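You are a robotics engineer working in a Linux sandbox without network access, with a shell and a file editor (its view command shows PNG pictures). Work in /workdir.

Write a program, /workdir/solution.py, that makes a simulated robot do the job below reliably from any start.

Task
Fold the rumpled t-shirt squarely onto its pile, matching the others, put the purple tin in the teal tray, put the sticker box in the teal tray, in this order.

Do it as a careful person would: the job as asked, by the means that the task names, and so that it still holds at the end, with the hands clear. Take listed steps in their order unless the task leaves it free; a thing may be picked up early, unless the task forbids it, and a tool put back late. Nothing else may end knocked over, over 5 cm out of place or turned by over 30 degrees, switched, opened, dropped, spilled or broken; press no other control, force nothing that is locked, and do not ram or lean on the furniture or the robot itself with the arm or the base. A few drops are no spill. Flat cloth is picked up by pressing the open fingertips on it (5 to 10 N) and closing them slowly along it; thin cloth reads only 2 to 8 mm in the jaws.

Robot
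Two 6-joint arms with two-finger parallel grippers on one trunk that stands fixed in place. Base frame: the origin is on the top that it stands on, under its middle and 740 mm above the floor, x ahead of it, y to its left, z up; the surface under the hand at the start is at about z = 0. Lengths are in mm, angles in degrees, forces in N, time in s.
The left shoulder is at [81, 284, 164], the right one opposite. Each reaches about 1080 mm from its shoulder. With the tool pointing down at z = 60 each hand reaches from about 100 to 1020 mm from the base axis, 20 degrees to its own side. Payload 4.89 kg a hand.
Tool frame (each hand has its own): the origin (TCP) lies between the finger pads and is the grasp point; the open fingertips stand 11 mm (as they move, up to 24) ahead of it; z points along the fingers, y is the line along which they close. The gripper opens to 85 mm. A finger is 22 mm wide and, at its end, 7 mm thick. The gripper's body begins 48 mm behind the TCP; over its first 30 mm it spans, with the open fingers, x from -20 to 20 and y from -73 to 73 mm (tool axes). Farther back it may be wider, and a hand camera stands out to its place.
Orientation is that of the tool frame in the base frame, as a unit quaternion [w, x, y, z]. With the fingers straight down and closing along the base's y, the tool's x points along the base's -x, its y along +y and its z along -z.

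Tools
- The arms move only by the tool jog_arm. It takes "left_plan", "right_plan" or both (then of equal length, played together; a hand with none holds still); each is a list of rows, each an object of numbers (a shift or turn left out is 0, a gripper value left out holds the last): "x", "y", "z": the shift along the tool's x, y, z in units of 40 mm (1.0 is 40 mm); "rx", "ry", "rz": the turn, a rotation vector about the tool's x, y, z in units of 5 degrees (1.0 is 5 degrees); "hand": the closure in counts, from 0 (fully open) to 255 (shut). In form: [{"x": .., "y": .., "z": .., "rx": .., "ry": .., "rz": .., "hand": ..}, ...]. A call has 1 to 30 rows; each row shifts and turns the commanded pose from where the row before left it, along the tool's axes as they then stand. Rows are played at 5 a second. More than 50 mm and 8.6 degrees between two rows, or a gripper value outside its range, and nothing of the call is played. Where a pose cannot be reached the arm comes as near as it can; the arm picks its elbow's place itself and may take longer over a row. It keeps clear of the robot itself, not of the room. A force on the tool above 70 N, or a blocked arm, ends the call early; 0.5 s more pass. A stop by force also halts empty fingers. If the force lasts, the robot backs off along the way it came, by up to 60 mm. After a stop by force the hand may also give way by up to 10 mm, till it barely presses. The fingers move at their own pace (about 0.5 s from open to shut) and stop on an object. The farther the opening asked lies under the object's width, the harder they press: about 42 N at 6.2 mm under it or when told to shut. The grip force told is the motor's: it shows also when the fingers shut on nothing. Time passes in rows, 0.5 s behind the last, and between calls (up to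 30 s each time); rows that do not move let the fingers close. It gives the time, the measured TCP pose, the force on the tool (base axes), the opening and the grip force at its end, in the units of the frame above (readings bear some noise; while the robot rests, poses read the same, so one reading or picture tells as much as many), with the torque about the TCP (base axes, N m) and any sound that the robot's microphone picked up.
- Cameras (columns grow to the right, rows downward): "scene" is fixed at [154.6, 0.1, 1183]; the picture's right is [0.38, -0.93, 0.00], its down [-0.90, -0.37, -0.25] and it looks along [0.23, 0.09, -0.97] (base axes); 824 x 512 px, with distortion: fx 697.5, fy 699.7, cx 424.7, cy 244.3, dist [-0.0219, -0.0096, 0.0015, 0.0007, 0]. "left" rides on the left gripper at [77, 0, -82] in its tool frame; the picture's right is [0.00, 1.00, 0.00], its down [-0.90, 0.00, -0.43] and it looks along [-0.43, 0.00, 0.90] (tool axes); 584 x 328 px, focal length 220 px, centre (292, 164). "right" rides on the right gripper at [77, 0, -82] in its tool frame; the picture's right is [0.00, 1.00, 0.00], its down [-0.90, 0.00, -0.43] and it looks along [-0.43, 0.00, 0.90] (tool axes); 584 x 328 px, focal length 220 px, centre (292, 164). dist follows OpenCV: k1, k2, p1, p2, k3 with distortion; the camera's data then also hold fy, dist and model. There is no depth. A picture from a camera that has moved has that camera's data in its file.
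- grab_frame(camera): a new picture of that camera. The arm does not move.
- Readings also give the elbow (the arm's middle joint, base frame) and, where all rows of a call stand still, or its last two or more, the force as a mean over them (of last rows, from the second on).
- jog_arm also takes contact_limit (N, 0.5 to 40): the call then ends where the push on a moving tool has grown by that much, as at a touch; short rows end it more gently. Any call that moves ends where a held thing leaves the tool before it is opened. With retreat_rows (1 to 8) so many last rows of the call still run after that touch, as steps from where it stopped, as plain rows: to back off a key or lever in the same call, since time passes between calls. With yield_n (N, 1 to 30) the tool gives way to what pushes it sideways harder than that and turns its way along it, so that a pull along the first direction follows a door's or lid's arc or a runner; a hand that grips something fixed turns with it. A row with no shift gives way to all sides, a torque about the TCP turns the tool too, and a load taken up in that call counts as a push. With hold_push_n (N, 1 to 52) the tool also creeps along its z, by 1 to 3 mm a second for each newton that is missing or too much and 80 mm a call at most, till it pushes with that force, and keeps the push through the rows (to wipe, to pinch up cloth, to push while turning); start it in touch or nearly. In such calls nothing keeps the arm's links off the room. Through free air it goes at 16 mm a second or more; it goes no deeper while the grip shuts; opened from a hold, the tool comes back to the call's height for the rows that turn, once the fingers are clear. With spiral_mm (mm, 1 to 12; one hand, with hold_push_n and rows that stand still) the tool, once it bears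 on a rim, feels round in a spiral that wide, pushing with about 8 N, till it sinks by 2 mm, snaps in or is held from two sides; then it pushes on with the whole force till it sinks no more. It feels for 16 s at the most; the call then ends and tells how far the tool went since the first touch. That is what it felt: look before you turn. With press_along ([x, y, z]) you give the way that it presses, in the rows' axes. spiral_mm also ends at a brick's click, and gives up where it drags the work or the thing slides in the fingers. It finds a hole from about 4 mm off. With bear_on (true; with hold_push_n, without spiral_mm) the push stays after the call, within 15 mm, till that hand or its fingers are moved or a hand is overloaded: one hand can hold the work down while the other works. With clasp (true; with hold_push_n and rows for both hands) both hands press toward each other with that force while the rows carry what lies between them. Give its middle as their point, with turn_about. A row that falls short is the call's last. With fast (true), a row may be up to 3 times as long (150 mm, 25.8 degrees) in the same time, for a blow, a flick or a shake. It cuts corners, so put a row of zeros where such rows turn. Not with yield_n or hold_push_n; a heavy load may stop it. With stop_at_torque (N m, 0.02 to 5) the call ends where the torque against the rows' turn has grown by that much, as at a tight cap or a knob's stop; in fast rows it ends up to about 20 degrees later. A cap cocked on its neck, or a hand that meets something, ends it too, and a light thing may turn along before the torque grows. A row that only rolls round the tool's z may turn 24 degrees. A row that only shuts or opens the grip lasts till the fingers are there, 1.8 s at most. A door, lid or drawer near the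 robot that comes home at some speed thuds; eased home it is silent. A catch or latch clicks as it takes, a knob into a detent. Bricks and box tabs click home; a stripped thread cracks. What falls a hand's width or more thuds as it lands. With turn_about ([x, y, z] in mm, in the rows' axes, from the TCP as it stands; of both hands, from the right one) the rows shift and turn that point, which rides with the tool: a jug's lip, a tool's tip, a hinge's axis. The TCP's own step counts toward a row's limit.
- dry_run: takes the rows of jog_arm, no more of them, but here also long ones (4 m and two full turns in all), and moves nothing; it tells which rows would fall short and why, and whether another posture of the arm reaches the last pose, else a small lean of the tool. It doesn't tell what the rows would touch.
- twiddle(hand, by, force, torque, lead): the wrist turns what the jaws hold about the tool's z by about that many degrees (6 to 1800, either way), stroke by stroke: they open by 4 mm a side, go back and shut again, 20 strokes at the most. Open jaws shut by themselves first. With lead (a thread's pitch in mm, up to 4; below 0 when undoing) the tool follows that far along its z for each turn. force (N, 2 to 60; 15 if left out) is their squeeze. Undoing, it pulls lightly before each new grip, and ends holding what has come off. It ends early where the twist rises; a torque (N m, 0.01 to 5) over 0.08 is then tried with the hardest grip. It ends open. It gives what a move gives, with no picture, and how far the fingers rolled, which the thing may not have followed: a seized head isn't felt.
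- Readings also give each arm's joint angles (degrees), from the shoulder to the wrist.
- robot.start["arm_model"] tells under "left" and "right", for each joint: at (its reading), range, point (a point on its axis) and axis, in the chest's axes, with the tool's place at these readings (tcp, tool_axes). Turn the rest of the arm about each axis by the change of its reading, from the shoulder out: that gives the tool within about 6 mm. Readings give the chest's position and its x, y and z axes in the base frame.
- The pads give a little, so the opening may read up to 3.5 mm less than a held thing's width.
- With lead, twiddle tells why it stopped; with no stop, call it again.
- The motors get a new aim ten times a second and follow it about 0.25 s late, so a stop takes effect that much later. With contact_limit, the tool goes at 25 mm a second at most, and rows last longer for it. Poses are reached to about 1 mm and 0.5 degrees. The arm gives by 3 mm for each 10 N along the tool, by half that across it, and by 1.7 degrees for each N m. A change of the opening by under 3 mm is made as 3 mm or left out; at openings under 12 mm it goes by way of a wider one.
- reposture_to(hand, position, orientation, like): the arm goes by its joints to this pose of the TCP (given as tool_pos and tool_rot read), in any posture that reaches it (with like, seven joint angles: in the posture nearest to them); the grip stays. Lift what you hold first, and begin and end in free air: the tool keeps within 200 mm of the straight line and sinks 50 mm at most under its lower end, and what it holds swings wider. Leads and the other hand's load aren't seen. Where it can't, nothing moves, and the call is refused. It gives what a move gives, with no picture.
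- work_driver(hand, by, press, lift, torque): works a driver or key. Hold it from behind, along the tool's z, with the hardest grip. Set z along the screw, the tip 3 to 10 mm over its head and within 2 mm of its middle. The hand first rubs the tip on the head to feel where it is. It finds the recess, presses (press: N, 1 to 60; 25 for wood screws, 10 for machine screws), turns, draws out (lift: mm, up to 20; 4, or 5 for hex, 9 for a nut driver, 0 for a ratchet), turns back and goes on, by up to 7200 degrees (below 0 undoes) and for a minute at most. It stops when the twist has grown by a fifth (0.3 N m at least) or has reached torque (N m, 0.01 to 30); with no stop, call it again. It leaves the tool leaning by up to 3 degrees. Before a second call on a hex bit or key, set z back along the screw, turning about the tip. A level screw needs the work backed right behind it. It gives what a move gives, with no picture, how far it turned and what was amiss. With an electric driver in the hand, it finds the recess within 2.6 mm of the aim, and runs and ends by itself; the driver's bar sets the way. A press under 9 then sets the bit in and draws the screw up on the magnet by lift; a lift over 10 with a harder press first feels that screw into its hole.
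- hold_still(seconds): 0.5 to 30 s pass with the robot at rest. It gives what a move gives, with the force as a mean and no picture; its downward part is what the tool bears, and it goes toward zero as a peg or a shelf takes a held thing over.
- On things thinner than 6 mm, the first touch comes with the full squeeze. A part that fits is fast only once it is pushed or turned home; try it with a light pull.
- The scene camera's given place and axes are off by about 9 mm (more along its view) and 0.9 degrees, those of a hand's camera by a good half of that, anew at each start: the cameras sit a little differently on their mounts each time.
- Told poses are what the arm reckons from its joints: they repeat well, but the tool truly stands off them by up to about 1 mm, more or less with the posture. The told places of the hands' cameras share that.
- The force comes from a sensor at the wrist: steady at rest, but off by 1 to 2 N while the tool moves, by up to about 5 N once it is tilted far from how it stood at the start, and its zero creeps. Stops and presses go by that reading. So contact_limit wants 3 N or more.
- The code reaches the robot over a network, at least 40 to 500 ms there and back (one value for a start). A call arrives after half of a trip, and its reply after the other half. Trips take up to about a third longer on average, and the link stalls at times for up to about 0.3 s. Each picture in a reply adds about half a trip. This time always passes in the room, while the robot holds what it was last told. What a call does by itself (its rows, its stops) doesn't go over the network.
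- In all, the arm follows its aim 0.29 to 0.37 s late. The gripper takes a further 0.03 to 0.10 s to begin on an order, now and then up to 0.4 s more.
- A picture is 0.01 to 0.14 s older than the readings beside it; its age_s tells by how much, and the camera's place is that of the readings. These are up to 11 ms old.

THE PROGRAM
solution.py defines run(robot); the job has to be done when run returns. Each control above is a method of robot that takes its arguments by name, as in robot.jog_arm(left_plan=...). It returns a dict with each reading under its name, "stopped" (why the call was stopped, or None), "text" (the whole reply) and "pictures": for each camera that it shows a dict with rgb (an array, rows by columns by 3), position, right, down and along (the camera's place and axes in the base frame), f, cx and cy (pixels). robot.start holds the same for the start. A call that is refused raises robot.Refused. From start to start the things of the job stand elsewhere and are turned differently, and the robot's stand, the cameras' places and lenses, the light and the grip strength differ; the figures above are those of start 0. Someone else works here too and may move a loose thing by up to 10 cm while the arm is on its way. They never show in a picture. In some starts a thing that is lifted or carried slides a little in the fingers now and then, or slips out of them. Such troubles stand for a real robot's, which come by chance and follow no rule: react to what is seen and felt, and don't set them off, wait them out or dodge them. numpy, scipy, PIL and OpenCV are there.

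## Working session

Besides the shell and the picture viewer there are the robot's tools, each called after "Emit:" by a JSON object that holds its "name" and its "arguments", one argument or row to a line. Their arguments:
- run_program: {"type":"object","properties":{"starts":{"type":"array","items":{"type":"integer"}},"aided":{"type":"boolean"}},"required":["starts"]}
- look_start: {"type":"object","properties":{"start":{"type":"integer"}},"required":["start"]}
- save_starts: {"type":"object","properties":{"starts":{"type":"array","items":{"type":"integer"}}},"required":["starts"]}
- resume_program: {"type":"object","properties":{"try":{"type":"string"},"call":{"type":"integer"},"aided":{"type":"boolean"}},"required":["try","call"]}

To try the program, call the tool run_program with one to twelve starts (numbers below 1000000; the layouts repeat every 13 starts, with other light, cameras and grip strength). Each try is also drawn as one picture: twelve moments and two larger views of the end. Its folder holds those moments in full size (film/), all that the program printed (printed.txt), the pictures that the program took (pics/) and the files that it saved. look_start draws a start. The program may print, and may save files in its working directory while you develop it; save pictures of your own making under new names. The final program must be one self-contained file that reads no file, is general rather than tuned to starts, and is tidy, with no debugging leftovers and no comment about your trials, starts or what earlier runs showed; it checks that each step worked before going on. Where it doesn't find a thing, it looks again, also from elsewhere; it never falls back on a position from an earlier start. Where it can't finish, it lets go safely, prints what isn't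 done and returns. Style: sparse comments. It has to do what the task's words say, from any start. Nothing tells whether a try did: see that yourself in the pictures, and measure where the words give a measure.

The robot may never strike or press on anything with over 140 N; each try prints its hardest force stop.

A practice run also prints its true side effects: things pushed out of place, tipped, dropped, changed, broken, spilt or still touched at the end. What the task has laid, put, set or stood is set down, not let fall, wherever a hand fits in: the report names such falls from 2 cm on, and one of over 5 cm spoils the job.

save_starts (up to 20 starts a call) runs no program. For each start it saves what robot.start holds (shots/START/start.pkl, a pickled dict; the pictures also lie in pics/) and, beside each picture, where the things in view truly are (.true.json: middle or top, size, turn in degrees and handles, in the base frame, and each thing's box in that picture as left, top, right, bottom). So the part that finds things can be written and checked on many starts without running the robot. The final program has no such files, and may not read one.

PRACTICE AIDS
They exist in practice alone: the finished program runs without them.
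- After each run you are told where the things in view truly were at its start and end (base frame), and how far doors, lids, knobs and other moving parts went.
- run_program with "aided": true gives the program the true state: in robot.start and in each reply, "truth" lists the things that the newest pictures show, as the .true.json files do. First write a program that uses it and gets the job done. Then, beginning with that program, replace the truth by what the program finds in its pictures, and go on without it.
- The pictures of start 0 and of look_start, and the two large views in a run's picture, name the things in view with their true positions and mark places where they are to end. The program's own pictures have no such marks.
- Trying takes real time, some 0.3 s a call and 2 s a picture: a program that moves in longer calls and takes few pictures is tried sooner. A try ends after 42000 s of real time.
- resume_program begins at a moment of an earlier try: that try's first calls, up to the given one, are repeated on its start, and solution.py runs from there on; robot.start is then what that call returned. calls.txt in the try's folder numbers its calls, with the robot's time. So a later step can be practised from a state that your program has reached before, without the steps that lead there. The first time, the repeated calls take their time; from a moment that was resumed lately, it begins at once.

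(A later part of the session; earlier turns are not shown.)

Emit:
{"name": "run_program", "arguments": {
  "starts": [0,1,3,4,5,10,12,14],
  "aided": true
}}

```text
start 0: the program ran to its end; ended at 100 s after 37 calls; force stops 0; side effects: none; picture: runs/006_start0/film.png
truly, at the start (base frame, mm): orange t-shirt middle [518.0, 59.0, 32.0], its own corners (two of the hem, then the upper outer ends) [[439.0, 55.0, 1.0], [511.0, 64.0, 1.0], [567.0, -39.0, 1.0], [463.0, 136.0, 1.0]], the middle of its top edge [602.0, 37.0, 5.0], 20% lying open; purple tin middle [596.0, -245.0, 9.0], turned 76.0 degrees; tee tray top [482.0, -266.0, 4.0], turned 88.0 degrees; sticker box middle [592.0, -350.0, 10.0], turned 119.0 degrees; teal tray middle [482.0, -266.0, 11.0], turned 88.0 degrees; shirt basket middle [378.0, 538.0, 45.0], turned 180.0 degrees; folded orange t-shirt middle [259.0, -294.0, 43.0], turned 96.0 degrees; folded orange t-shirt middle [257.0, -289.0, 22.0], turned 93.0 degrees
truly, at the end (base frame, mm): orange t-shirt middle [583.0, 140.0, 9.0], its own corners (two of the hem, then the upper outer ends) [[569.0, 361.0, 13.0], [395.0, 116.0, 2.0], [627.0, -136.0, 4.0], [623.0, 332.0, 5.0]], the middle of its top edge [704.0, 108.0, 2.0], 59% lying open; purple tin middle [596.0, -245.0, 9.0], turned 76.0 degrees; tee tray top [482.0, -266.0, 4.0], turned 88.0 degrees; sticker box middle [592.0, -350.0, 10.0], turned 119.0 degrees; folded orange t-shirt middle [259.0, -294.0, 43.0], turned 96.0 degrees; teal tray middle [482.0, -266.0, 11.0], turned 88.0 degrees; folded orange t-shirt middle [257.0, -289.0, 22.0], turned 93.0 degrees; shirt board middle [260.0, -289.0, 6.0], turned 95.0 degrees
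[275, 86, 352] 0.28 482.0
  t=83.3 w=9315 n=1  | l [221, 296, 479] e=[ 1.  -0.9 -1.4] F=[-0.1, -0.8, -0.5] g=5.5/7.4 q0=-3.7 | r [223, -116, 478] e=[ 3.2  3.2 -1.9] F=[-0.7, 0.8, -0.2] g=6.0/5.2 q0=39.0  
         [[180, 317, 436], [200, 125, 208], [222, -117, 472], [226, 299, 453]] [272, 86, 359] 0.28 482.0
  t=84.3 w=9326 n=1  | l [221, 302, 478] e=[ 1.  -0.8 -1.6] F=[-0.2, -1.0, -0.4] g=5.5/7.1 q0=-5.9 | r [222, -121, 478] e=[ 2.3  3.6 -2. ] F=[-0.3, 1.1, -0.3] g=6.0/4.7 q0=38.2  
         [[179, 322, 435], [204, 124, 213], [221, -123, 472], [226, 305, 453]] [268, 86, 367] 0.27 482.0
  t=85.3 w=9338 n=1  | l [221, 309, 478] e=[ 1.3 -0.3 -1.8] F=[-0.1, -1.5, -0.5] g=5.5/7.3 q0=-8.5 | r [223, -128, 478] e=[ 2.9  3.2 -1.9] F=[-0.7, 1.5, -0.3] g=6.0/5.2 q0=37.2  
         [[179, 327, 434], [207, 122, 219], [221, -130, 471], [226, 311, 453]] [270, 87, 379] 0.27 481.0
  t=86.3 w=9351 n=1  | l [221, 314, 478] e=[ 1.3 -1.1 -2. ] F=[0.0, -2.6, -0.8] g=5.5/8.2 q0=-10.7 | r [222, -133, 478] e=[ 2.5  3.8 -2. ] F=[-0.3, 2.3, -0.6] g=6.0/5.7 q0=36.4  
         [[179, 332, 434], [209, 121, 225], [221, -135, 472], [226, 317, 453]] [271, 87, 389] 0.27 482.0
  t=88.1 w=9378 n=1  | l [221, 320, 478] e=[ 1.  -1.2 -2.2] F=[0.0, -4.5, -0.6] g=4.3/41.4 q0=-13.8 | r [223, -140, 478] e=[ 2.7  3.4 -1.8] F=[-0.2, 4.0, -0.4] g=6.0/6.1 q0=35.4  
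         [[177, 337, 431], [208, 120, 233], [221, -141, 472], [226, 322, 452]] [278, 89, 406] 0.28 482.0
SNAP e scene [[177, 337, 431], [207, 120, 234], [221, -141, 472], [226, 322, 452]] [277, 89, 406] 0.28 482.0
  t=93.1 w=9447 n=19  | l [619, 321, 33] e=[-0.7 -0.2 -2.1] F=[-0.7, -4.7, 0.8] g=4.3/42.2 q0=-3.8 | r [620, -144, 31] e=[-0.2 -0.6 -4.1] F=[-1.2, 5.0, 0.7] g=6.5/6.3 q0=13.8  
         [[592, 335, 24], [398, 111, 2], [618, -145, 25], [624, 323, 7]] [686, 89, 2] 0.55 36.0
  t=97.1 w=9463 n=13  | l [420, 300, 418] e=[ 0.3  0.3 -2. ] F=[0.0, 0.0, -0.5] g=50.9/0.0 q0=-2.2 | r [421, -328, 418] e=[ 1.2  1.8 -1.7] F=[0.0, 0.4, -0.5] g=50.4/0.0 q0=-6.8  
         [[569, 361, 13], [395, 116, 2], [627, -136, 4], [623, 332, 5]] [704, 108, 2] 0.59 32.0
SNAP f scene [[569, 361, 13], [395, 116, 2], [627, -136, 4], [623, 332, 5]] [704, 108, 2] 0.59 32.0
  t=99.4 w=9465 n=5  | l [381, 109, 397] e=[ 0.7 -0.2 -2.6] F=[-0.1, 0.2, -0.7] g=85.2/0.0 q0=24.4  
         [[569, 361, 13], [395, 116, 2], [627, -136, 4], [623, 332, 5]] [704, 108, 2] 0.59 32.0
SNAP g left [[569, 361, 13], [395, 116, 2], [627, -136, 4], [623, 332, 5]] [704, 108, 2] 0.59 32.0

start 1: the program ran to its end; ended at 96 s after 32 calls; force stops 0; side effects: none; picture: runs/006_start1/film.png
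truly, at the start (base frame, mm): orange t-shirt middle [512.0, 41.0, 32.0], its own corners (two of the hem, then the upper outer ends) [[591.0, 45.0, 1.0], [519.0, 36.0, 1.0], [463.0, 139.0, 1.0], [567.0, -36.0, 1.0]], the middle of its top edge [428.0, 63.0, 5.0], 20% lying open; purple tin middle [583.0, -261.0, 9.0], turned 79.0 degrees; tee tray top [482.0, -303.0, 4.0], turned 90.0 degrees; sticker box middle [574.0, -354.0, 10.0], turned 89.0 degrees; teal tray middle [482.0, -303.0, 11.0], turned 90.0 degrees; shirt basket middle [328.0, 511.0, 45.0], turned -174.0 degrees; folded orange t-shirt middle [264.0, -269.0, 43.0], turned 81.0 degrees; folded orange t-shirt middle [267.0, -256.0, 22.0], turned 78.0 degrees; shirt board middle [266.0, -264.0, 6.0], turned 79.0 degrees
truly, at the end (base frame, mm): orange t-shirt middle [545.0, 84.0, 11.0], its own corners (two of the hem, then the upper outer ends) [[598.0, -65.0, 19.0], [620.0, 210.0, 18.0], [620.0, 242.0, 19.0], [331.0, -2.0, 5.0]], the middle of its top edge [564.0, 46.0, 2.0], 42% lying open; purple tin middle [583.0, -261.0, 9.0], turned 79.0 degrees; tee tray top [482.0, -303.0, 4.0], turned 90.0 degrees; sticker box middle [574.0, -354.0, 10.0], turned 89.0 degrees; folded orange t-shirt middle [264.0, -269.0, 43.0], turned 81.0 degrees; teal tray middle [482.0, -303.0, 11.0], turned 90.0 degrees; folded orange t-shirt middle [267.0, -256.0, 22.0], turned 78.0 degrees; shirt board middle [266.0, -264.0, 6.0], turned 79.0 degrees
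 [536, -178, 11]] [505, 21, 31] 0.4 47.0
  t=75.6 w=9119 n=11 {'hold_push_n': 7} | l [538, 227, 34] e=[ 0.8 -0.1  5.7] F=[-0.9, 0.7, 7.1] g=8.8/15.7 q0=7.0 | r [386, 57, 26] e=[ 1.1  0.4 -1.6] F=[0.1, 1.5, 6.6] g=3.6/22.9 q0=42.3  
         [[370, 56, 18], [539, 233, 4], [539, 256, 11], [547, -179, 9]] [504, 32, 31] 0.38 47.0
  t=78.0 w=9178 n=7  | l [537, 228, 247] e=[-0.9  0.6 -2.6] F=[-0.4, 0.5, -0.9] g=7.5/12.7 q0=7.0 | r [387, 57, 247] e=[ 0.6  0.  -3. ] F=[0.1, 0.0, -0.7] g=3.6/23.1 q0=42.3  
         [[370, 56, 239], [538, 231, 214], [541, 255, 210], [548, -80, 13]] [477, 116, 75] 0.31 239.0
  t=81.0 w=9230 n=11  | l [221, 191, 479] e=[ 0.7  0.3 -0.8] F=[0.2, -0.5, -0.2] g=7.2/13.1 q0=26.4 | r [222, -48, 479] e=[ 1.9  1.3 -1.4] F=[0.3, 0.5, -0.2] g=3.6/23.0 q0=47.3  
         [[205, -49, 471], [222, 195, 445], [225, 218, 441], [270, -32, 126]] [237, 47, 329] 0.18 471.0
  t=82.0 w=9247 n=1  | l [221, 198, 479] e=[ 0.9  0.7 -1. ] F=[-0.1, -2.0, -0.6] g=7.2/12.5 q0=24.9 | r [222, -54, 478] e=[ 2.1  1.  -1.7] F=[-0.5, 1.1, 0.1] g=3.6/22.8 q0=46.6  
         [[206, -55, 470], [223, 200, 444], [226, 223, 439], [276, -22, 127]] [243, 52, 338] 0.18 470.0
  t=83.1 w=9265 n=1  | l [221, 203, 480] e=[ 0.9 -0.4 -0.1] F=[-0.1, -2.8, -0.6] g=7.2/12.6 q0=23.7 | r [222, -59, 478] e=[ 2.   2.3 -1.8] F=[-0.7, 3.3, -0.2] g=3.6/22.8 q0=46.1  
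         [[206, -60, 470], [223, 204, 445], [226, 227, 438], [273, -14, 128]] [252, 54, 346] 0.18 470.0
SNAP e scene [[206, -60, 471], [223, 205, 445], [226, 227, 438], [271, -16, 129]] [249, 54, 347] 0.18 471.0
  t=88.5 w=9366 n=19  | l [619, 203, 35] e=[-0.7  0.1  0.2] F=[-2.8, -2.6, 6.7] g=6.8/11.4 q0=8.3 | r [620, -62, 31] e=[-0.5 -1.  -3.6] F=[-1.0, 3.1, 1.7] g=3.6/23.0 q0=21.0  
         [[603, -63, 23], [615, 205, 5], [616, 228, 14], [331, -2, 5]] [566, 49, 2] 0.41 40.0
  t=93.4 w=9410 n=14  | l [420, 301, 418] e=[ 0.1  0.7 -2.3] F=[-0.8, 0.4, -0.6] g=50.1/0.0 q0=-2.4 | r [421, -330, 418] e=[ 0.8  0.4 -1.7] F=[0.7, 0.2, 0.1] g=50.4/0.1 q0=-7.1  
         [[598, -65, 19], [620, 210, 18], [620, 242, 19], [331, -2, 5]] [564, 46, 2] 0.42 39.0
SNAP f scene [[598, -65, 19], [620, 210, 18], [620, 242, 19], [331, -2, 5]] [564, 46, 2] 0.42 39.0
  t=95.9 w=9412 n=5  | l [381, 92, 398] e=[ 1.3  0.9 -2. ] F=[-0.3, 0.7, -0.3] g=85.2/0.0 q0=26.2  
         [[598, -65, 19], [620, 210, 18], [620, 242, 19], [331, -2, 5]] [564, 46, 2] 0.42 39.0
SNAP g left [[598, -65, 19], [620, 210, 18], [620, 242, 19], [331, -2, 5]] [564, 46, 2] 0.42 39.0

start 3: the program ran to its end; ended at 102 s after 31 calls; force stops 0; side effects: none; picture: runs/006_start3/film.png
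truly, at the start (base frame, mm): orange t-shirt middle [512.0, 41.0, 32.0], its own corners (two of the hem, then the upper outer ends) [[591.0, 45.0, 1.0], [519.0, 36.0, 1.0], [463.0, 139.0, 1.0], [567.0, -36.0, 1.0]], the middle of its top edge [428.0, 63.0, 5.0], 20% lying open; purple tin middle [598.0, -255.0, 9.0], turned 102.0 degrees; tee tray top [483.0, -280.0, 4.0], turned 89.0 degrees; sticker box middle [587.0, -357.0, 10.0], turned 95.0 degrees; teal tray middle [483.0, -280.0, 11.0], turned 89.0 degrees; folded orange t-shirt middle [264.0, -226.0, 43.0], turned 86.0 degrees; folded orange t-shirt middle [266.0, -214.0, 22.0], turned 84.0 degrees; shirt board middle [265.0, -221.0, 6.0], turned 85.0 degrees
truly, at the end (base frame, mm): orange t-shirt middle [544.0, 82.0, 13.0], its own corners (two of the hem, then the upper outer ends) [[598.0, -62.0, 15.0], [615.0, 198.0, 23.0], [620.0, 251.0, 19.0], [340.0, -32.0, 2.0]], the middle of its top edge [572.0, 72.0, 2.0], 39% lying open; purple tin middle [598.0, -255.0, 9.0], turned 102.0 degrees; tee tray top [483.0, -280.0, 4.0], turned 89.0 degrees; sticker box middle [587.0, -357.0, 10.0], turned 95.0 degrees; folded orange t-shirt middle [264.0, -226.0, 43.0], turned 86.0 degrees; teal tray middle [483.0, -280.0, 11.0], turned 89.0 degrees; folded orange t-shirt middle [266.0, -214.0, 22.0], turned 84.0 degrees
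03, 14], [559, -166, 13]] [490, 58, 34] 0.45 53.0
  t=73.5 w=8966 n=14  | l [530, 241, 30] e=[-0.6  0.2  2. ] F=[-2.2, -0.1, 13.0] g=38.1/3.1 q0=5.4 | r [357, 76, 26] e=[-1.6 -0.1 -1.9] F=[-0.3, 0.1, 0.4] g=40.1/0.1 q0=45.6  
         [[339, 73, 5], [527, 261, 4], [541, 303, 10], [559, -166, 13]] [494, 62, 41] 0.45 59.0
  t=81.8 w=9198 n=11 {'hold_push_n': 7} | l [530, 242, 32] e=[-0.9  0.7  3.6] F=[0.0, -0.6, 6.9] g=7.5/8.6 q0=5.4 | r [358, 77, 26] e=[-0.7  1.  -1.7] F=[0.8, 0.6, 7.0] g=3.7/26.8 q0=45.6  
         [[341, 76, 10], [528, 253, 4], [533, 290, 12], [557, -156, 12]] [490, 73, 37] 0.43 53.0
  t=84.1 w=9241 n=7  | l [528, 242, 248] e=[-1.7 -0.2 -2.4] F=[0.1, 0.1, -0.7] g=7.1/7.4 q0=5.5 | r [359, 77, 247] e=[ 0.5  0.  -3.2] F=[0.1, 0.3, -0.1] g=3.7/26.6 q0=45.6  
         [[342, 76, 230], [526, 253, 214], [525, 284, 198], [504, -44, 15]] [459, 176, 86] 0.28 238.0
  t=87.1 w=9294 n=11  | l [219, 190, 477] e=[-1.4 -1.  -2.7] F=[0.5, -2.1, -0.8] g=7.5/7.7 q0=26.8 | r [222, -47, 477] e=[ 2.   1.9 -2.6] F=[0.0, 2.2, -0.3] g=3.7/27.1 q0=47.2  
         [[205, -48, 461], [216, 201, 443], [215, 232, 426], [276, -38, 130]] [219, 66, 332] 0.19 469.0
  t=88.2 w=9317 n=1  | l [219, 195, 477] e=[-1.1 -2.4 -3.2] F=[0.8, -4.0, -0.3] g=7.5/8.5 q0=25.6 | r [222, -52, 478] e=[ 1.9  2.8 -2.5] F=[-0.7, 4.2, -0.4] g=3.7/26.7 q0=46.6  
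         [[205, -53, 461], [216, 206, 442], [214, 237, 426], [281, -38, 131]] [229, 62, 340] 0.19 468.0
SNAP e scene [[205, -53, 461], [216, 206, 442], [214, 237, 426], [279, -38, 130]] [228, 62, 340] 0.19 469.0
  t=93.5 w=9402 n=19  | l [618, 196, 36] e=[-1.5 -0.6  1. ] F=[-2.4, -2.7, 7.4] g=6.8/5.8 q0=9.0 | r [619, -57, 30] e=[-1.2 -1.6 -4.9] F=[-1.2, 2.6, 1.4] g=3.7/26.5 q0=21.3  
         [[602, -57, 14], [614, 208, 7], [611, 242, 22], [340, -32, 2]] [573, 76, 3] 0.39 54.0
  t=98.7 w=9439 n=14  | l [419, 299, 418] e=[-1.2 -1.3 -1.9] F=[0.0, 0.0, -0.4] g=50.3/0.0 q0=-1.9 | r [420, -330, 417] e=[ 0.1  0.4 -2.9] F=[-0.5, -0.1, -0.2] g=50.3/0.0 q0=-6.9  
         [[598, -62, 15], [615, 198, 23], [620, 251, 19], [340, -32, 2]] [572, 72, 2] 0.39 54.0
SNAP f scene [[598, -62, 15], [615, 198, 23], [620, 251, 19], [340, -32, 2]] [572, 72, 2] 0.39 54.0
  t=101.3 w=9442 n=5  | l [379, 90, 397] e=[-1.2 -0.7 -3.2] F=[-0.3, -0.1, 0.0] g=85.3/0.0 q0=26.7  
         [[598, -62, 15], [615, 198, 23], [620, 251, 19], [340, -32, 2]] [572, 72, 2] 0.39 54.0
SNAP g left [[598, -62, 15], [615, 198, 23], [620, 251, 19], [340, -32, 2]] [572, 72, 2] 0.39 54.0

start 4: the program ran to its end; ended at 103 s after 35 calls; force stops 0; side effects: none; picture: runs/006_start4/film.png
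truly, at the start (base frame, mm): orange t-shirt middle [518.0, 59.0, 32.0], its own corners (two of the hem, then the upper outer ends) [[439.0, 55.0, 1.0], [511.0, 64.0, 1.0], [567.0, -39.0, 1.0], [463.0, 136.0, 1.0]], the middle of its top edge [602.0, 37.0, 5.0], 20% lying open; purple tin middle [606.0, -232.0, 9.0], turned 83.0 degrees; tee tray top [480.0, -310.0, 4.0], turned 90.0 degrees; sticker box middle [573.0, -350.0, 10.0], turned 90.0 degrees; teal tray middle [480.0, -310.0, 11.0], turned 90.0 degrees; folded orange t-shirt middle [267.0, -251.0, 43.0], turned 96.0 degrees; folded orange t-shirt middle [265.0, -246.0, 22.0], turned 93.0 degrees; shirt board middle [268.0, -245.0, 6.0], turned 95.0 degrees; shirt basket middle [386.0, 534.0, 45.0], turned -179.0 degrees
truly, at the end (base frame, mm): orange t-shirt middle [534.0, 91.0, 6.0], its own corners (two of the hem, then the upper outer ends) [[325.0, 252.0, 2.0], [330.0, -57.0, 5.0], [640.0, -139.0, 21.0], [634.0, 314.0, 13.0]], the middle of its top edge [573.0, 80.0, 6.0], 77% lying open; purple tin middle [606.0, -232.0, 9.0], turned 83.0 degrees; tee tray top [480.0, -310.0, 4.0], turned 90.0 degrees; sticker box middle [573.0, -350.0, 10.0], turned 90.0 degrees; folded orange t-shirt middle [267.0, -251.0, 43.0], turned 96.0 degrees; teal tray middle [480.0, -310.0, 11.0], turned 90.0 degrees; folded orange t-shirt middle [265.0, -246.0, 22.0], turned 93.0 degrees; shirt board middle [268.0, -245.0, 6.0], turned 95.0 degrees
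91, 76, 380] 0.19 469.0
  t=88.1 w=9460 n=1  | l [222, 283, 480] e=[ 1.6 -2.2 -0.3] F=[-0.2, -0.1, -0.2] g=3.6/26.8 q0=0.8 | r [220, -108, 478] e=[ 0.2 -0.6 -1.7] F=[-0.1, 0.8, -0.8] g=2.9/23.2 q0=40.3  
         [[216, 251, 123], [232, -54, 113], [224, -109, 453], [228, 284, 456]] [192, 77, 390] 0.18 469.0
  t=89.0 w=9470 n=1  | l [221, 288, 479] e=[ 1.2 -2.7 -0.7] F=[0.1, -0.6, 0.1] g=3.6/26.8 q0=-1.1 | r [221, -114, 479] e=[ 0.9 -0.5 -0.9] F=[-0.4, 1.1, -0.4] g=2.9/22.4 q0=39.3  
         [[231, 251, 126], [253, -52, 116], [225, -115, 454], [227, 289, 456]] [201, 78, 399] 0.15 470.0
  t=89.8 w=9481 n=1  | l [222, 294, 479] e=[ 1.8 -3.  -0.7] F=[0.0, -0.8, 0.0] g=3.6/26.7 q0=-3.2 | r [221, -119, 479] e=[ 0.6 -0.1 -1.4] F=[-0.3, 1.2, -0.8] g=2.9/22.6 q0=38.6  
         [[229, 252, 128], [256, -49, 118], [225, -121, 454], [228, 295, 456]] [197, 77, 412] 0.16 470.0
  t=90.7 w=9493 n=1  | l [221, 300, 479] e=[ 1.4 -2.5 -1.1] F=[0.5, -1.5, -0.4] g=3.6/26.3 q0=-5.7 | r [220, -125, 478] e=[ 0.   0.  -1.5] F=[-0.1, 2.3, -0.9] g=2.9/22.3 q0=37.8  
         [[226, 253, 132], [254, -45, 121], [224, -127, 454], [227, 301, 455]] [191, 75, 422] 0.17 469.0
  t=91.6 w=9506 n=1  | l [222, 306, 479] e=[ 1.9 -2.8 -1.1] F=[0.1, -2.7, 0.1] g=3.6/26.2 q0=-8.1 | r [220, -131, 478] e=[ 0.4 -0.4 -1.8] F=[-0.4, 3.7, -0.8] g=2.9/22.2 q0=36.7  
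         [[228, 252, 136], [254, -44, 126], [225, -133, 453], [228, 307, 455]] [187, 72, 433] 0.18 470.0
SNAP e scene [[228, 252, 136], [254, -44, 126], [225, -133, 453], [228, 307, 455]] [187, 72, 433] 0.18 470.0
  t=96.6 w=9581 n=19  | l [620, 308, 33] e=[-0.2 -0.5 -1.7] F=[-1.0, -3.2, 1.9] g=3.6/27.1 q0=-2.5 | r [619, -132, 33] e=[-1.3 -0.7 -1.7] F=[-0.8, 3.5, 0.9] g=2.9/22.3 q0=14.9  
         [[325, 252, 4], [326, -57, 5], [623, -134, 8], [626, 309, 10]] [580, 73, 14] 0.75 27.0
  t=100.5 w=9596 n=13  | l [421, 298, 418] e=[ 1.2 -2.3 -1.9] F=[0.6, 0.0, 0.3] g=50.0/0.1 q0=-1.8 | r [419, -332, 418] e=[-0.8 -1.7 -2.5] F=[0.3, 0.2, -0.7] g=50.4/0.0 q0=-7.6  
         [[325, 252, 2], [330, -57, 5], [640, -139, 21], [634, 314, 13]] [573, 80, 6] 0.77 30.0
SNAP f scene [[325, 252, 2], [330, -57, 5], [640, -139, 21], [634, 314, 13]] [573, 80, 6] 0.77 30.0
  t=102.8 w=9599 n=5  | l [382, 106, 397] e=[ 1.7 -2.6 -2.9] F=[0.1, 0.2, -0.3] g=85.1/0.1 q0=24.8  
         [[325, 252, 2], [330, -57, 5], [640, -139, 21], [634, 314, 13]] [573, 80, 6] 0.77 30.0
SNAP g left [[325, 252, 2], [330, -57, 5], [640, -139, 21], [634, 314, 13]] [573, 80, 6] 0.77 30.0

start 5: the program ran to its end; ended at 110 s after 40 calls; force stops 1, the hardest at 91 N; side effects: none; picture: runs/006_start5/film.png
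truly, at the start (base frame, mm): orange t-shirt middle [518.0, 59.0, 32.0], its own corners (two of the hem, then the upper outer ends) [[439.0, 55.0, 1.0], [511.0, 64.0, 1.0], [567.0, -39.0, 1.0], [463.0, 136.0, 1.0]], the middle of its top edge [602.0, 37.0, 5.0], 20% lying open; purple tin middle [610.0, -241.0, 9.0], turned 86.0 degrees; tee tray top [474.0, -305.0, 4.0], turned 90.0 degrees; sticker box middle [587.0, -339.0, 10.0], turned 89.0 degrees; teal tray middle [474.0, -305.0, 11.0], turned 90.0 degrees; folded orange t-shirt middle [260.0, -241.0, 43.0], turned 86.0 degrees; folded orange t-shirt middle [262.0, -229.0, 22.0], turned 83.0 degrees; shirt board middle [261.0, -236.0, 6.0], turned 85.0 degrees; shirt basket middle [327.0, 500.0, 45.0], turned -168.0 degrees
truly, at the end (base frame, mm): orange t-shirt middle [506.0, -66.0, 18.0], its own corners (two of the hem, then the upper outer ends) [[388.0, -49.0, 25.0], [338.0, -114.0, 12.0], [361.0, -22.0, 3.0], [507.0, 12.0, 9.0]], the middle of its top edge [517.0, -52.0, 2.0], 29% lying open; purple tin middle [610.0, -241.0, 9.0], turned 86.0 degrees; tee tray top [474.0, -305.0, 4.0], turned 90.0 degrees; sticker box middle [587.0, -339.0, 10.0], turned 89.0 degrees; teal tray middle [474.0, -305.0, 11.0], turned 90.0 degrees; folded orange t-shirt middle [260.0, -241.0, 43.0], turned 86.0 degrees; folded orange t-shirt middle [262.0, -229.0, 22.0], turned 83.0 degrees
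 10, 266]] [295, -33, 268] 0.13 444.0
  t=93.3 w=9425 n=1  | l [247, 245, 455] e=[-0.8 -0.4 -0.3] F=[-0.5, -0.7, 0.0] g=0.0/32.4 q0=8.5 | r [248, -48, 455] e=[ 0.1  1.5 -0.5] F=[-0.6, 0.1, -0.9] g=3.0/39.9 q0=43.7  ['stops so far: 1, the hardest at 91 N']
         [[191, -32, 211], [203, -82, 127], [287, -8, 112], [259, 5, 267]] [295, -39, 268] 0.13 443.0
  t=94.5 w=9431 n=1  | l [247, 251, 455] e=[-0.9 -0.3 -0.5] F=[0.1, -0.7, 0.1] g=0.0/31.9 q0=6.8 | r [248, -53, 455] e=[ 0.2  1.6 -0.4] F=[-0.3, -0.4, -1.0] g=3.0/39.3 q0=43.0  ['stops so far: 1, the hardest at 91 N']
         [[191, -39, 211], [204, -89, 127], [288, -15, 112], [259, -2, 267]] [295, -45, 268] 0.13 444.0
  t=95.7 w=9437 n=1  | l [247, 257, 455] e=[-0.9 -0.3 -0.4] F=[0.4, -0.4, -0.3] g=0.0/32.4 q0=5.2 | r [248, -60, 455] e=[ 0.6  1.5 -0.4] F=[-0.3, 0.1, -0.7] g=3.0/40.0 q0=42.4  ['stops so far: 1, the hardest at 91 N']
         [[191, -45, 211], [204, -96, 127], [288, -21, 112], [259, -8, 266]] [295, -51, 268] 0.13 444.0
  t=96.9 w=9442 n=1  | l [247, 263, 455] e=[-0.9 -0.5 -0.5] F=[-0.1, -0.5, -0.5] g=0.0/31.9 q0=3.5 | r [248, -65, 455] e=[ 0.6  1.9 -0.6] F=[0.1, 0.4, -0.6] g=3.0/39.8 q0=41.7  ['stops so far: 1, the hardest at 91 N']
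         [[192, -50, 210], [205, -101, 127], [288, -26, 112], [259, -14, 266]] [295, -57, 268] 0.13 443.0
SNAP e scene [[192, -45, 211], [205, -93, 126], [287, -19, 113], [260, -11, 267]] [296, -54, 268] 0.13 443.0
  t=102.4 w=9483 n=19  | l [616, 262, 32] e=[-4.5 -1.  -3. ] F=[-0.4, -0.2, -0.1] g=0.0/31.7 q0=1.3 | r [622, -66, 36] e=[2.2 0.6 0.9] F=[-1.4, -0.4, 2.3] g=3.0/39.9 q0=19.9  ['stops so far: 1, the hardest at 91 N']
         [[389, -49, 29], [339, -113, 13], [361, -22, 4], [507, 9, 14]] [517, -52, 1] 0.28 50.0
  t=106.7 w=9510 n=14  | l [418, 299, 419] e=[-1.6 -0.6 -1.3] F=[0.5, 0.1, -0.7] g=50.5/0.1 q0=-2.1 | r [420, -330, 419] e=[-0.4  0.4 -0.8] F=[0.2, 0.1, -0.1] g=50.5/0.1 q0=-7.3  ['stops so far: 1, the hardest at 91 N']
         [[388, -49, 25], [338, -114, 12], [361, -22, 3], [507, 12, 9]] [517, -52, 2] 0.29 54.0
SNAP f scene [[388, -49, 25], [338, -114, 12], [361, -22, 3], [507, 12, 9]] [517, -52, 2] 0.29 54.0
  t=109.5 w=9513 n=5  | l [378, 109, 398] e=[-2.3 -0.3 -1.7] F=[-0.5, 0.0, -0.2] g=85.1/0.0 q0=24.5  ['stops so far: 1, the hardest at 91 N']
         [[388, -49, 25], [338, -114, 12], [361, -22, 3], [507, 12, 9]] [517, -52, 2] 0.29 54.0
SNAP g left [[388, -49, 25], [338, -114, 12], [361, -22, 3], [507, 12, 9]] [517, -52, 2] 0.29 54.0

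start 10: the program ran to its end; ended at 98 s after 36 calls; force stops 0; side effects: none; picture: runs/006_start10/film.png
truly, at the start (base frame, mm): orange t-shirt middle [518.0, 59.0, 32.0], its own corners (two of the hem, then the upper outer ends) [[439.0, 55.0, 1.0], [511.0, 64.0, 1.0], [567.0, -39.0, 1.0], [463.0, 136.0, 1.0]], the middle of its top edge [602.0, 37.0, 5.0], 20% lying open; purple tin middle [585.0, -228.0, 9.0], turned 91.0 degrees; tee tray top [473.0, -309.0, 4.0], turned 88.0 degrees; sticker box middle [597.0, -340.0, 10.0], turned 106.0 degrees; teal tray middle [473.0, -309.0, 11.0], turned 88.0 degrees; folded orange t-shirt middle [266.0, -281.0, 43.0], turned 92.0 degrees; shirt basket middle [349.0, 489.0, 45.0], turned -164.0 degrees; folded orange t-shirt middle [266.0, -273.0, 22.0], turned 90.0 degrees; shirt board middle [267.0, -276.0, 6.0], turned 91.0 degrees
truly, at the end (base frame, mm): orange t-shirt middle [528.0, 82.0, 5.0], its own corners (two of the hem, then the upper outer ends) [[304.0, 227.0, 10.0], [322.0, -82.0, 2.0], [632.0, -144.0, 17.0], [615.0, 324.0, 19.0]], the middle of its top edge [699.0, 97.0, 2.0], 88% lying open; purple tin middle [585.0, -228.0, 9.0], turned 91.0 degrees; tee tray top [473.0, -309.0, 4.0], turned 88.0 degrees; sticker box middle [597.0, -340.0, 10.0], turned 106.0 degrees; folded orange t-shirt middle [266.0, -281.0, 43.0], turned 92.0 degrees; teal tray middle [473.0, -309.0, 11.0], turned 88.0 degrees; folded orange t-shirt middle [266.0, -273.0, 22.0], turned 90.0 degrees; shirt board middle [267.0, -276.0, 6.0], turned 91.0 degrees
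 [233, 95, 354] 0.17 476.0
  t=82.9 w=9317 n=1  | l [221, 291, 478] e=[ 1.1  0.4 -1.6] F=[0.1, -0.5, -0.1] g=6.9/4.7 q0=-2.4 | r [222, -112, 479] e=[ 2.5  1.3 -1. ] F=[-0.1, 1.0, -0.4] g=3.9/28.6 q0=39.5  
         [[194, 247, 138], [225, -49, 133], [227, -112, 467], [227, 294, 458]] [233, 96, 362] 0.15 476.0
  t=83.8 w=9329 n=1  | l [221, 298, 478] e=[ 1.   0.7 -1.6] F=[0.4, -1.1, -0.2] g=6.9/5.3 q0=-4.8 | r [223, -117, 479] e=[ 2.6  1.9 -1. ] F=[-0.3, 1.0, -0.2] g=3.9/28.7 q0=38.7  
         [[194, 245, 141], [226, -49, 137], [227, -118, 467], [227, 300, 457]] [236, 96, 370] 0.15 476.0
  t=84.7 w=9340 n=1  | l [221, 303, 478] e=[ 1.1 -0.1 -1.7] F=[0.2, -1.7, 0.0] g=6.9/5.4 q0=-6.8 | r [223, -124, 480] e=[ 2.8  1.2 -0.1] F=[-0.4, 1.8, -0.3] g=3.9/28.4 q0=37.7  
         [[195, 241, 144], [223, -52, 141], [228, -125, 468], [227, 305, 457]] [239, 96, 379] 0.16 477.0
  t=85.6 w=9352 n=1  | l [221, 309, 478] e=[ 1.2  0.2 -1.8] F=[0.1, -2.5, 0.0] g=7.2/6.0 q0=-9.4 | r [223, -129, 480] e=[ 2.7  1.7 -0.5] F=[-0.1, 2.5, 0.3] g=4.5/28.7 q0=36.9  
         [[198, 239, 146], [222, -53, 145], [228, -130, 468], [227, 312, 457]] [247, 97, 389] 0.17 476.0
  t=86.5 w=9365 n=1  | l [221, 315, 478] e=[ 0.9  0.  -2. ] F=[0.0, -3.6, -0.3] g=7.5/6.9 q0=-11.8 | r [222, -135, 479] e=[ 2.5  2.4 -1. ] F=[-0.2, 4.0, -0.1] g=4.5/29.7 q0=36.0  
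         [[200, 238, 148], [222, -53, 149], [227, -136, 467], [227, 318, 457]] [251, 99, 397] 0.17 476.0
SNAP e scene [[200, 238, 149], [222, -53, 149], [227, -136, 467], [227, 318, 457]] [253, 99, 398] 0.17 476.0
  t=91.5 w=9425 n=19  | l [620, 315, 32] e=[-0.5 -0.1 -3. ] F=[0.0, -3.6, 0.2] g=7.5/6.8 q0=-3.2 | r [619, -136, 32] e=[-1.2  0.8 -3.3] F=[-0.9, 3.2, 0.7] g=4.5/29.1 q0=14.6  
         [[298, 226, 10], [323, -82, 2], [624, -137, 20], [625, 318, 11]] [679, 102, 2] 0.86 29.0
  t=95.2 w=9437 n=13  | l [421, 301, 417] e=[ 0.7  1.  -2.7] F=[0.4, -0.3, 0.0] g=50.1/0.0 q0=-2.3 | r [422, -328, 418] e=[ 1.9  2.  -1.7] F=[0.1, 0.1, 0.3] g=50.1/0.1 q0=-6.5  
         [[304, 227, 10], [322, -82, 2], [632, -144, 17], [615, 324, 19]] [699, 97, 2] 0.88 27.0
SNAP f scene [[304, 227, 10], [322, -82, 2], [632, -144, 17], [615, 324, 19]] [699, 97, 2] 0.88 27.0
  t=97.5 w=9440 n=5  | l [381, 110, 397] e=[ 1.   0.8 -2.7] F=[0.0, 0.1, 0.5] g=85.2/0.0 q0=24.2  
         [[304, 227, 10], [322, -82, 2], [632, -144, 17], [615, 324, 19]] [699, 97, 2] 0.88 27.0
SNAP g left [[304, 227, 10], [322, -82, 2], [632, -144, 17], [615, 324, 19]] [699, 97, 2] 0.88 27.0

start 12: the program ran to its end; ended at 93 s after 35 calls; force stops 0; side effects: none; picture: runs/006_start12/film.png
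truly, at the start (base frame, mm): orange t-shirt middle [518.0, 59.0, 32.0], its own corners (two of the hem, then the upper outer ends) [[439.0, 55.0, 1.0], [511.0, 64.0, 1.0], [567.0, -39.0, 1.0], [463.0, 136.0, 1.0]], the middle of its top edge [602.0, 37.0, 5.0], 20% lying open; purple tin middle [582.0, -223.0, 9.0], turned 88.0 degrees; tee tray top [453.0, -322.0, 4.0], turned 89.0 degrees; sticker box middle [552.0, -348.0, 10.0], turned 90.0 degrees; teal tray middle [453.0, -322.0, 11.0], turned 89.0 degrees; folded orange t-shirt middle [236.0, -240.0, 43.0], turned 86.0 degrees; folded orange t-shirt middle [237.0, -228.0, 22.0], turned 84.0 degrees; shirt basket middle [337.0, 531.0, 45.0], turned 178.0 degrees
truly, at the end (base frame, mm): orange t-shirt middle [520.0, 90.0, 5.0], its own corners (two of the hem, then the upper outer ends) [[297.0, 233.0, 13.0], [315.0, -77.0, 4.0], [629.0, -127.0, 10.0], [629.0, 312.0, 8.0]], the middle of its top edge [685.0, 109.0, 2.0], 87% lying open; purple tin middle [582.0, -223.0, 9.0], turned 88.0 degrees; tee tray top [453.0, -322.0, 4.0], turned 89.0 degrees; sticker box middle [552.0, -348.0, 10.0], turned 90.0 degrees; teal tray middle [453.0, -322.0, 11.0], turned 89.0 degrees; folded orange t-shirt middle [236.0, -240.0, 43.0], turned 86.0 degrees; folded orange t-shirt middle [237.0, -228.0, 22.0], turned 84.0 degrees
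07, 349] 0.23 479.0
  t=78.5 w=9192 n=1  | l [222, 283, 481] e=[ 2.2 -1.7  0.7] F=[-0.1, -0.6, -0.5] g=4.1/36.9 q0=1.1 | r [220, -108, 478] e=[ 0.5 -0.6 -2.5] F=[0.2, 0.0, -0.4] g=4.4/3.9 q0=40.5  
         [[178, 254, 149], [190, -54, 145], [228, -108, 457], [235, 282, 458]] [254, 107, 356] 0.22 480.0
  t=79.4 w=9207 n=1  | l [222, 289, 480] e=[ 2.  -1.6  0.3] F=[-0.5, -0.9, -0.2] g=4.1/36.8 q0=-1.2 | r [220, -113, 477] e=[ 0.4 -0.2 -2.8] F=[0.1, 0.6, 0.0] g=4.4/3.5 q0=39.8  
         [[190, 253, 150], [201, -54, 148], [228, -114, 457], [235, 289, 458]] [252, 106, 363] 0.21 480.0
  t=80.3 w=9221 n=1  | l [222, 295, 480] e=[ 1.9 -2.1  0.2] F=[-0.4, -1.0, -1.0] g=4.1/36.7 q0=-3.2 | r [221, -120, 477] e=[ 0.8 -0.6 -3.1] F=[0.3, 0.9, -0.2] g=4.4/3.6 q0=38.9  
         [[187, 250, 153], [200, -55, 152], [228, -120, 456], [235, 294, 458]] [250, 105, 371] 0.2 480.0
  t=81.2 w=9235 n=1  | l [222, 302, 480] e=[ 2.1 -1.4 -0.1] F=[-0.4, -2.3, -0.5] g=4.1/36.3 q0=-5.6 | r [220, -125, 478] e=[ 0.5 -0.4 -2. ] F=[-0.3, 1.6, 0.0] g=4.4/4.4 q0=38.0  
         [[184, 246, 157], [197, -56, 158], [228, -126, 457], [235, 300, 457]] [253, 105, 383] 0.21 479.0
  t=82.1 w=9249 n=1  | l [223, 307, 481] e=[ 2.7 -1.9  0.6] F=[-0.5, -2.2, -0.2] g=4.4/36.7 q0=-7.9 | r [221, -131, 478] e=[ 0.7 -0.1 -2.4] F=[-0.3, 3.1, 0.1] g=4.4/5.3 q0=37.1  
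         [[185, 244, 161], [196, -55, 161], [228, -132, 457], [235, 306, 458]] [257, 106, 396] 0.22 480.0
SNAP e scene [[185, 244, 161], [196, -55, 162], [228, -132, 457], [235, 306, 458]] [259, 106, 397] 0.22 480.0
  t=87.0 w=9335 n=19  | l [619, 308, 34] e=[-0.8 -0.8 -1.5] F=[-0.4, -2.9, 0.2] g=4.4/37.0 q0=-2.3 | r [619, -132, 32] e=[-1.4 -0.7 -3.4] F=[-0.3, 3.1, 0.7] g=4.4/5.6 q0=15.1  
         [[297, 233, 13], [314, -77, 5], [625, -133, 11], [632, 307, 11]] [675, 106, 2] 0.86 33.0
  t=90.7 w=9347 n=13  | l [421, 298, 419] e=[ 1.1 -1.5 -1.3] F=[-0.1, 0.5, -0.3] g=50.3/0.1 q0=-2.0 | r [420, -331, 418] e=[-0.3 -0.7 -2.2] F=[0.4, 0.2, 0.1] g=50.3/0.0 q0=-7.1  
         [[297, 233, 13], [315, -77, 4], [629, -127, 10], [629, 312, 8]] [685, 109, 2] 0.87 32.0
SNAP f scene [[297, 233, 13], [315, -77, 4], [629, -127, 10], [629, 312, 8]] [685, 109, 2] 0.87 32.0
  t=92.9 w=9350 n=5  | l [381, 107, 398] e=[ 1.2 -1.9 -1.5] F=[0.1, 1.2, 0.0] g=85.1/0.0 q0=24.7  
         [[297, 233, 13], [315, -77, 4], [629, -127, 10], [629, 312, 8]] [685, 109, 2] 0.87 32.0
SNAP g left [[297, 233, 13], [315, -77, 4], [629, -127, 10], [629, 312, 8]] [685, 109, 2] 0.87 32.0

start 14: the program ran to its end; ended at 118 s after 36 calls; force stops 0; side effects: none; picture: runs/006_start14/film.png
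truly, at the start (base frame, mm): orange t-shirt middle [512.0, 41.0, 32.0], its own corners (two of the hem, then the upper outer ends) [[591.0, 45.0, 1.0], [519.0, 36.0, 1.0], [463.0, 139.0, 1.0], [567.0, -36.0, 1.0]], the middle of its top edge [428.0, 63.0, 5.0], 20% lying open; purple tin middle [583.0, -261.0, 9.0], turned 79.0 degrees; tee tray top [482.0, -303.0, 4.0], turned 90.0 degrees; sticker box middle [574.0, -354.0, 10.0], turned 89.0 degrees; teal tray middle [482.0, -303.0, 11.0], turned 90.0 degrees
truly, at the end (base frame, mm): orange t-shirt middle [572.0, 112.0, 10.0], its own corners (two of the hem, then the upper outer ends) [[392.0, 94.0, 6.0], [565.0, 313.0, 9.0], [611.0, 300.0, 9.0], [625.0, -150.0, 11.0]], the middle of its top edge [548.0, 78.0, 28.0], 49% lying open; purple tin middle [583.0, -261.0, 9.0], turned 79.0 degrees; tee tray top [482.0, -303.0, 4.0], turned 90.0 degrees; sticker box middle [574.0, -354.0, 10.0], turned 89.0 degrees; folded orange t-shirt middle [264.0, -269.0, 43.0], turned 81.0 degrees; teal tray middle [482.0, -303.0, 11.0], turned 90.0 degrees; folded orange t-shirt middle [267.0, -256.0, 22.0], turned 78.0 degrees; shirt board middle [266.0, -264.0, 6.0], turned 79.0 degrees
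 -125, 453]] [161, 67, 357] 0.25 472.0
  t=97.2 w=9481 n=1  | l [220, 270, 478] e=[-0.3 -2.6 -2.5] F=[-0.3, -0.5, -0.5] g=3.8/25.2 q0=5.8 | r [219, -130, 477] e=[-1.1  1.  -3. ] F=[0.0, 0.7, -0.2] g=5.8/3.1 q0=37.3  
         [[178, 100, 203], [176, 271, 420], [215, 272, 451], [228, -132, 453]] [163, 66, 366] 0.24 471.0
  t=98.6 w=9498 n=1  | l [220, 277, 477] e=[-0.1 -2.2 -2.8] F=[-0.6, -0.7, -0.6] g=3.8/25.9 q0=3.7 | r [218, -136, 477] e=[-1.6  1.5 -3.3] F=[0.2, 1.3, -0.2] g=5.8/3.0 q0=36.4  
         [[176, 99, 208], [176, 276, 420], [215, 278, 451], [228, -137, 453]] [169, 67, 373] 0.23 471.0
  t=100.0 w=9514 n=1  | l [219, 282, 477] e=[-0.8 -2.9 -2.8] F=[0.3, -1.0, -0.3] g=3.8/25.6 q0=1.9 | r [219, -142, 477] e=[-1.3  1.5 -3.1] F=[0.7, 0.8, 0.2] g=6.1/3.0 q0=35.5  
         [[177, 98, 213], [175, 279, 420], [215, 284, 451], [228, -144, 453]] [175, 67, 381] 0.22 471.0
  t=101.4 w=9530 n=1  | l [220, 288, 478] e=[-0.3 -3.  -2.3] F=[0.0, -1.3, 0.0] g=3.8/26.3 q0=-0.2 | r [219, -147, 478] e=[-1.4  2.  -2.2] F=[0.8, 1.9, -0.4] g=6.1/3.0 q0=34.6  
         [[174, 98, 219], [175, 284, 421], [215, 289, 451], [228, -149, 454]] [175, 68, 392] 0.22 472.0
  t=102.9 w=9548 n=1  | l [220, 294, 477] e=[-0.5 -2.9 -2.8] F=[0.0, -2.5, 0.0] g=3.8/25.9 q0=-2.6 | r [219, -153, 478] e=[-1.   2.1 -2.2] F=[1.0, 2.7, -0.1] g=6.4/4.5 q0=33.5  
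         [[168, 97, 227], [175, 290, 421], [215, 296, 451], [228, -155, 454]] [171, 68, 403] 0.23 471.0
SNAP e scene [[173, 97, 226], [175, 290, 420], [215, 296, 451], [228, -155, 454]] [169, 68, 405] 0.23 471.0
  t=108.9 w=9625 n=19  | l [619, 297, 33] e=[-0.9  0.4 -2.2] F=[-1.8, -3.3, 2.8] g=3.8/25.8 q0=-1.1 | r [619, -156, 34] e=[-1.3 -0.8 -1.3] F=[-0.1, 4.0, 0.4] g=6.4/5.0 q0=12.8  
         [[392, 91, 5], [561, 310, 11], [614, 298, 7], [628, -158, 10]] [554, 67, 31] 0.47 42.0
  t=113.7 w=9652 n=13  | l [419, 299, 417] e=[-0.7 -1.1 -2.8] F=[-0.3, -0.2, -0.4] g=49.6/0.1 q0=-2.0 | r [417, -330, 418] e=[-2.8  0.1 -1.9] F=[0.9, -0.2, 0.9] g=50.6/0.1 q0=-7.1  
         [[392, 94, 6], [565, 313, 9], [611, 300, 9], [625, -150, 11]] [548, 78, 28] 0.49 35.0
SNAP f scene [[392, 94, 6], [565, 313, 9], [611, 300, 9], [625, -150, 11]] [548, 78, 28] 0.49 35.0
  t=116.9 w=9655 n=5  | l [381, 90, 396] e=[ 0.8 -1.5 -4. ] F=[-0.5, 0.1, 0.2] g=85.1/0.0 q0=26.8  
         [[392, 94, 6], [565, 313, 9], [611, 300, 9], [625, -150, 11]] [548, 78, 28] 0.49 35.0
SNAP g left [[392, 94, 6], [565, 313, 9], [611, 300, 9], [625, -150, 11]] [548, 78, 28] 0.49 35.0
```

```bash
cd /workdir/runs; for s in 0 1 3 4 5 10 12 14; do echo $s $(grep -m1 ' t=' 006_start$s/printed.txt | cut -c1-24) $(grep ' t=' 006_start$s/printed.txt | tail -1| cut -c1-24) $(grep -h corner 006_start$s/printed.txt) $(grep span 006_start$s/printed.txt); grep STOP 006_start$s/printed.txt | cut -c1-420; done
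cat > ../dev/sheet.py <<'EOF'
import sys, glob
from PIL import Image, ImageDraw
run, starts, tags = sys.argv[1], sys.argv[2].split(','), sys.argv[3].split(',')
box = (220, 50, 570, 400)
sc = float(sys.argv[4]) if len(sys.argv) > 4 else 1
w, h = int((box[2]-box[0])*sc), int((box[3]-box[1])*sc)
W = Image.new('RGB', (w*len(tags), h*len(starts)))
for i, s in enumerate(starts):
    for j, t in enumerate(tags):
        try: im = Image.open(f'/workdir/runs/{run}_start{s}/{t}.png').crop(box).resize((w, h), Image.LANCZOS)
        except Exception as e: continue
        ImageDraw.Draw(im).text((3, 3), f'{s} {t}')
        W.paste(im, (j*w, i*h))
W.save('/workdir/pics/v.png')
EOF
python3 ../dev/sheet.py 006 0,1,3,4 a_scene,b_scene,d_scene,f_scene,g_left; cp ../pics/v.png ../pics/v2.png;  python3 ../dev/sheet.py 006 5,10,12,14 a_scene,b_scene,d_scene,f_scene,g_left
```

```text
0 t=3.0 w=7836 n=11 | l t=99.4 w=9465 n=5 | l first corner 2 second corner 3 span 406.74715733487307
1 t=2.6 w=7835 n=9 | l t=95.9 w=9412 n=5 | l first corner 3 second corner 2 span 392.4689159666023
3 t=2.6 w=7834 n=9 | l t=101.3 w=9442 n=5 | first corner 3 second corner 2 span 432.40632511562546
4 t=2.7 w=7836 n=10 | l t=102.8 w=9599 n=5 | first corner 2 second corner 3 span 388.5988162617071
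5 t=3.3 w=7854 n=12 | l t=109.5 w=9513 n=5 | first corner 2 second corner 3 span 428.55592400525745
  t=85.2 w=9371 n=12  | l [248, 203, 456] e=[ 27.9  -5.8 -24.3] F=[0.1, 0.0, -0.2] g=0.0/32.2 q0=18.9 | r [248, -7, 456] e=[ 27.7  24.  -24.4] F=[0.0, 0.0, -0.3] g=3.0/39.7 q0=47.7 STOP stopped in row 12 (left hand): the force on the tool passed its limit at 91 N (the readings are from after the stop); the commanded pose is now the measured one ['stops so far: 1, the hardest at 91 N']
10 t=2.7 w=7854 n=10 | l t=97.5 w=9440 n=5 | l first corner 2 second corner 3 span 390.8986953163185
12 t=2.5 w=7836 n=9 | l t=92.9 w=9350 n=5 | l first corner 2 second corner 3 span 410.2932609731728
14 t=2.9 w=7835 n=10 | l t=116.9 w=9655 n=5 | first corner 3 second corner 2 span 433.7723596542316
```

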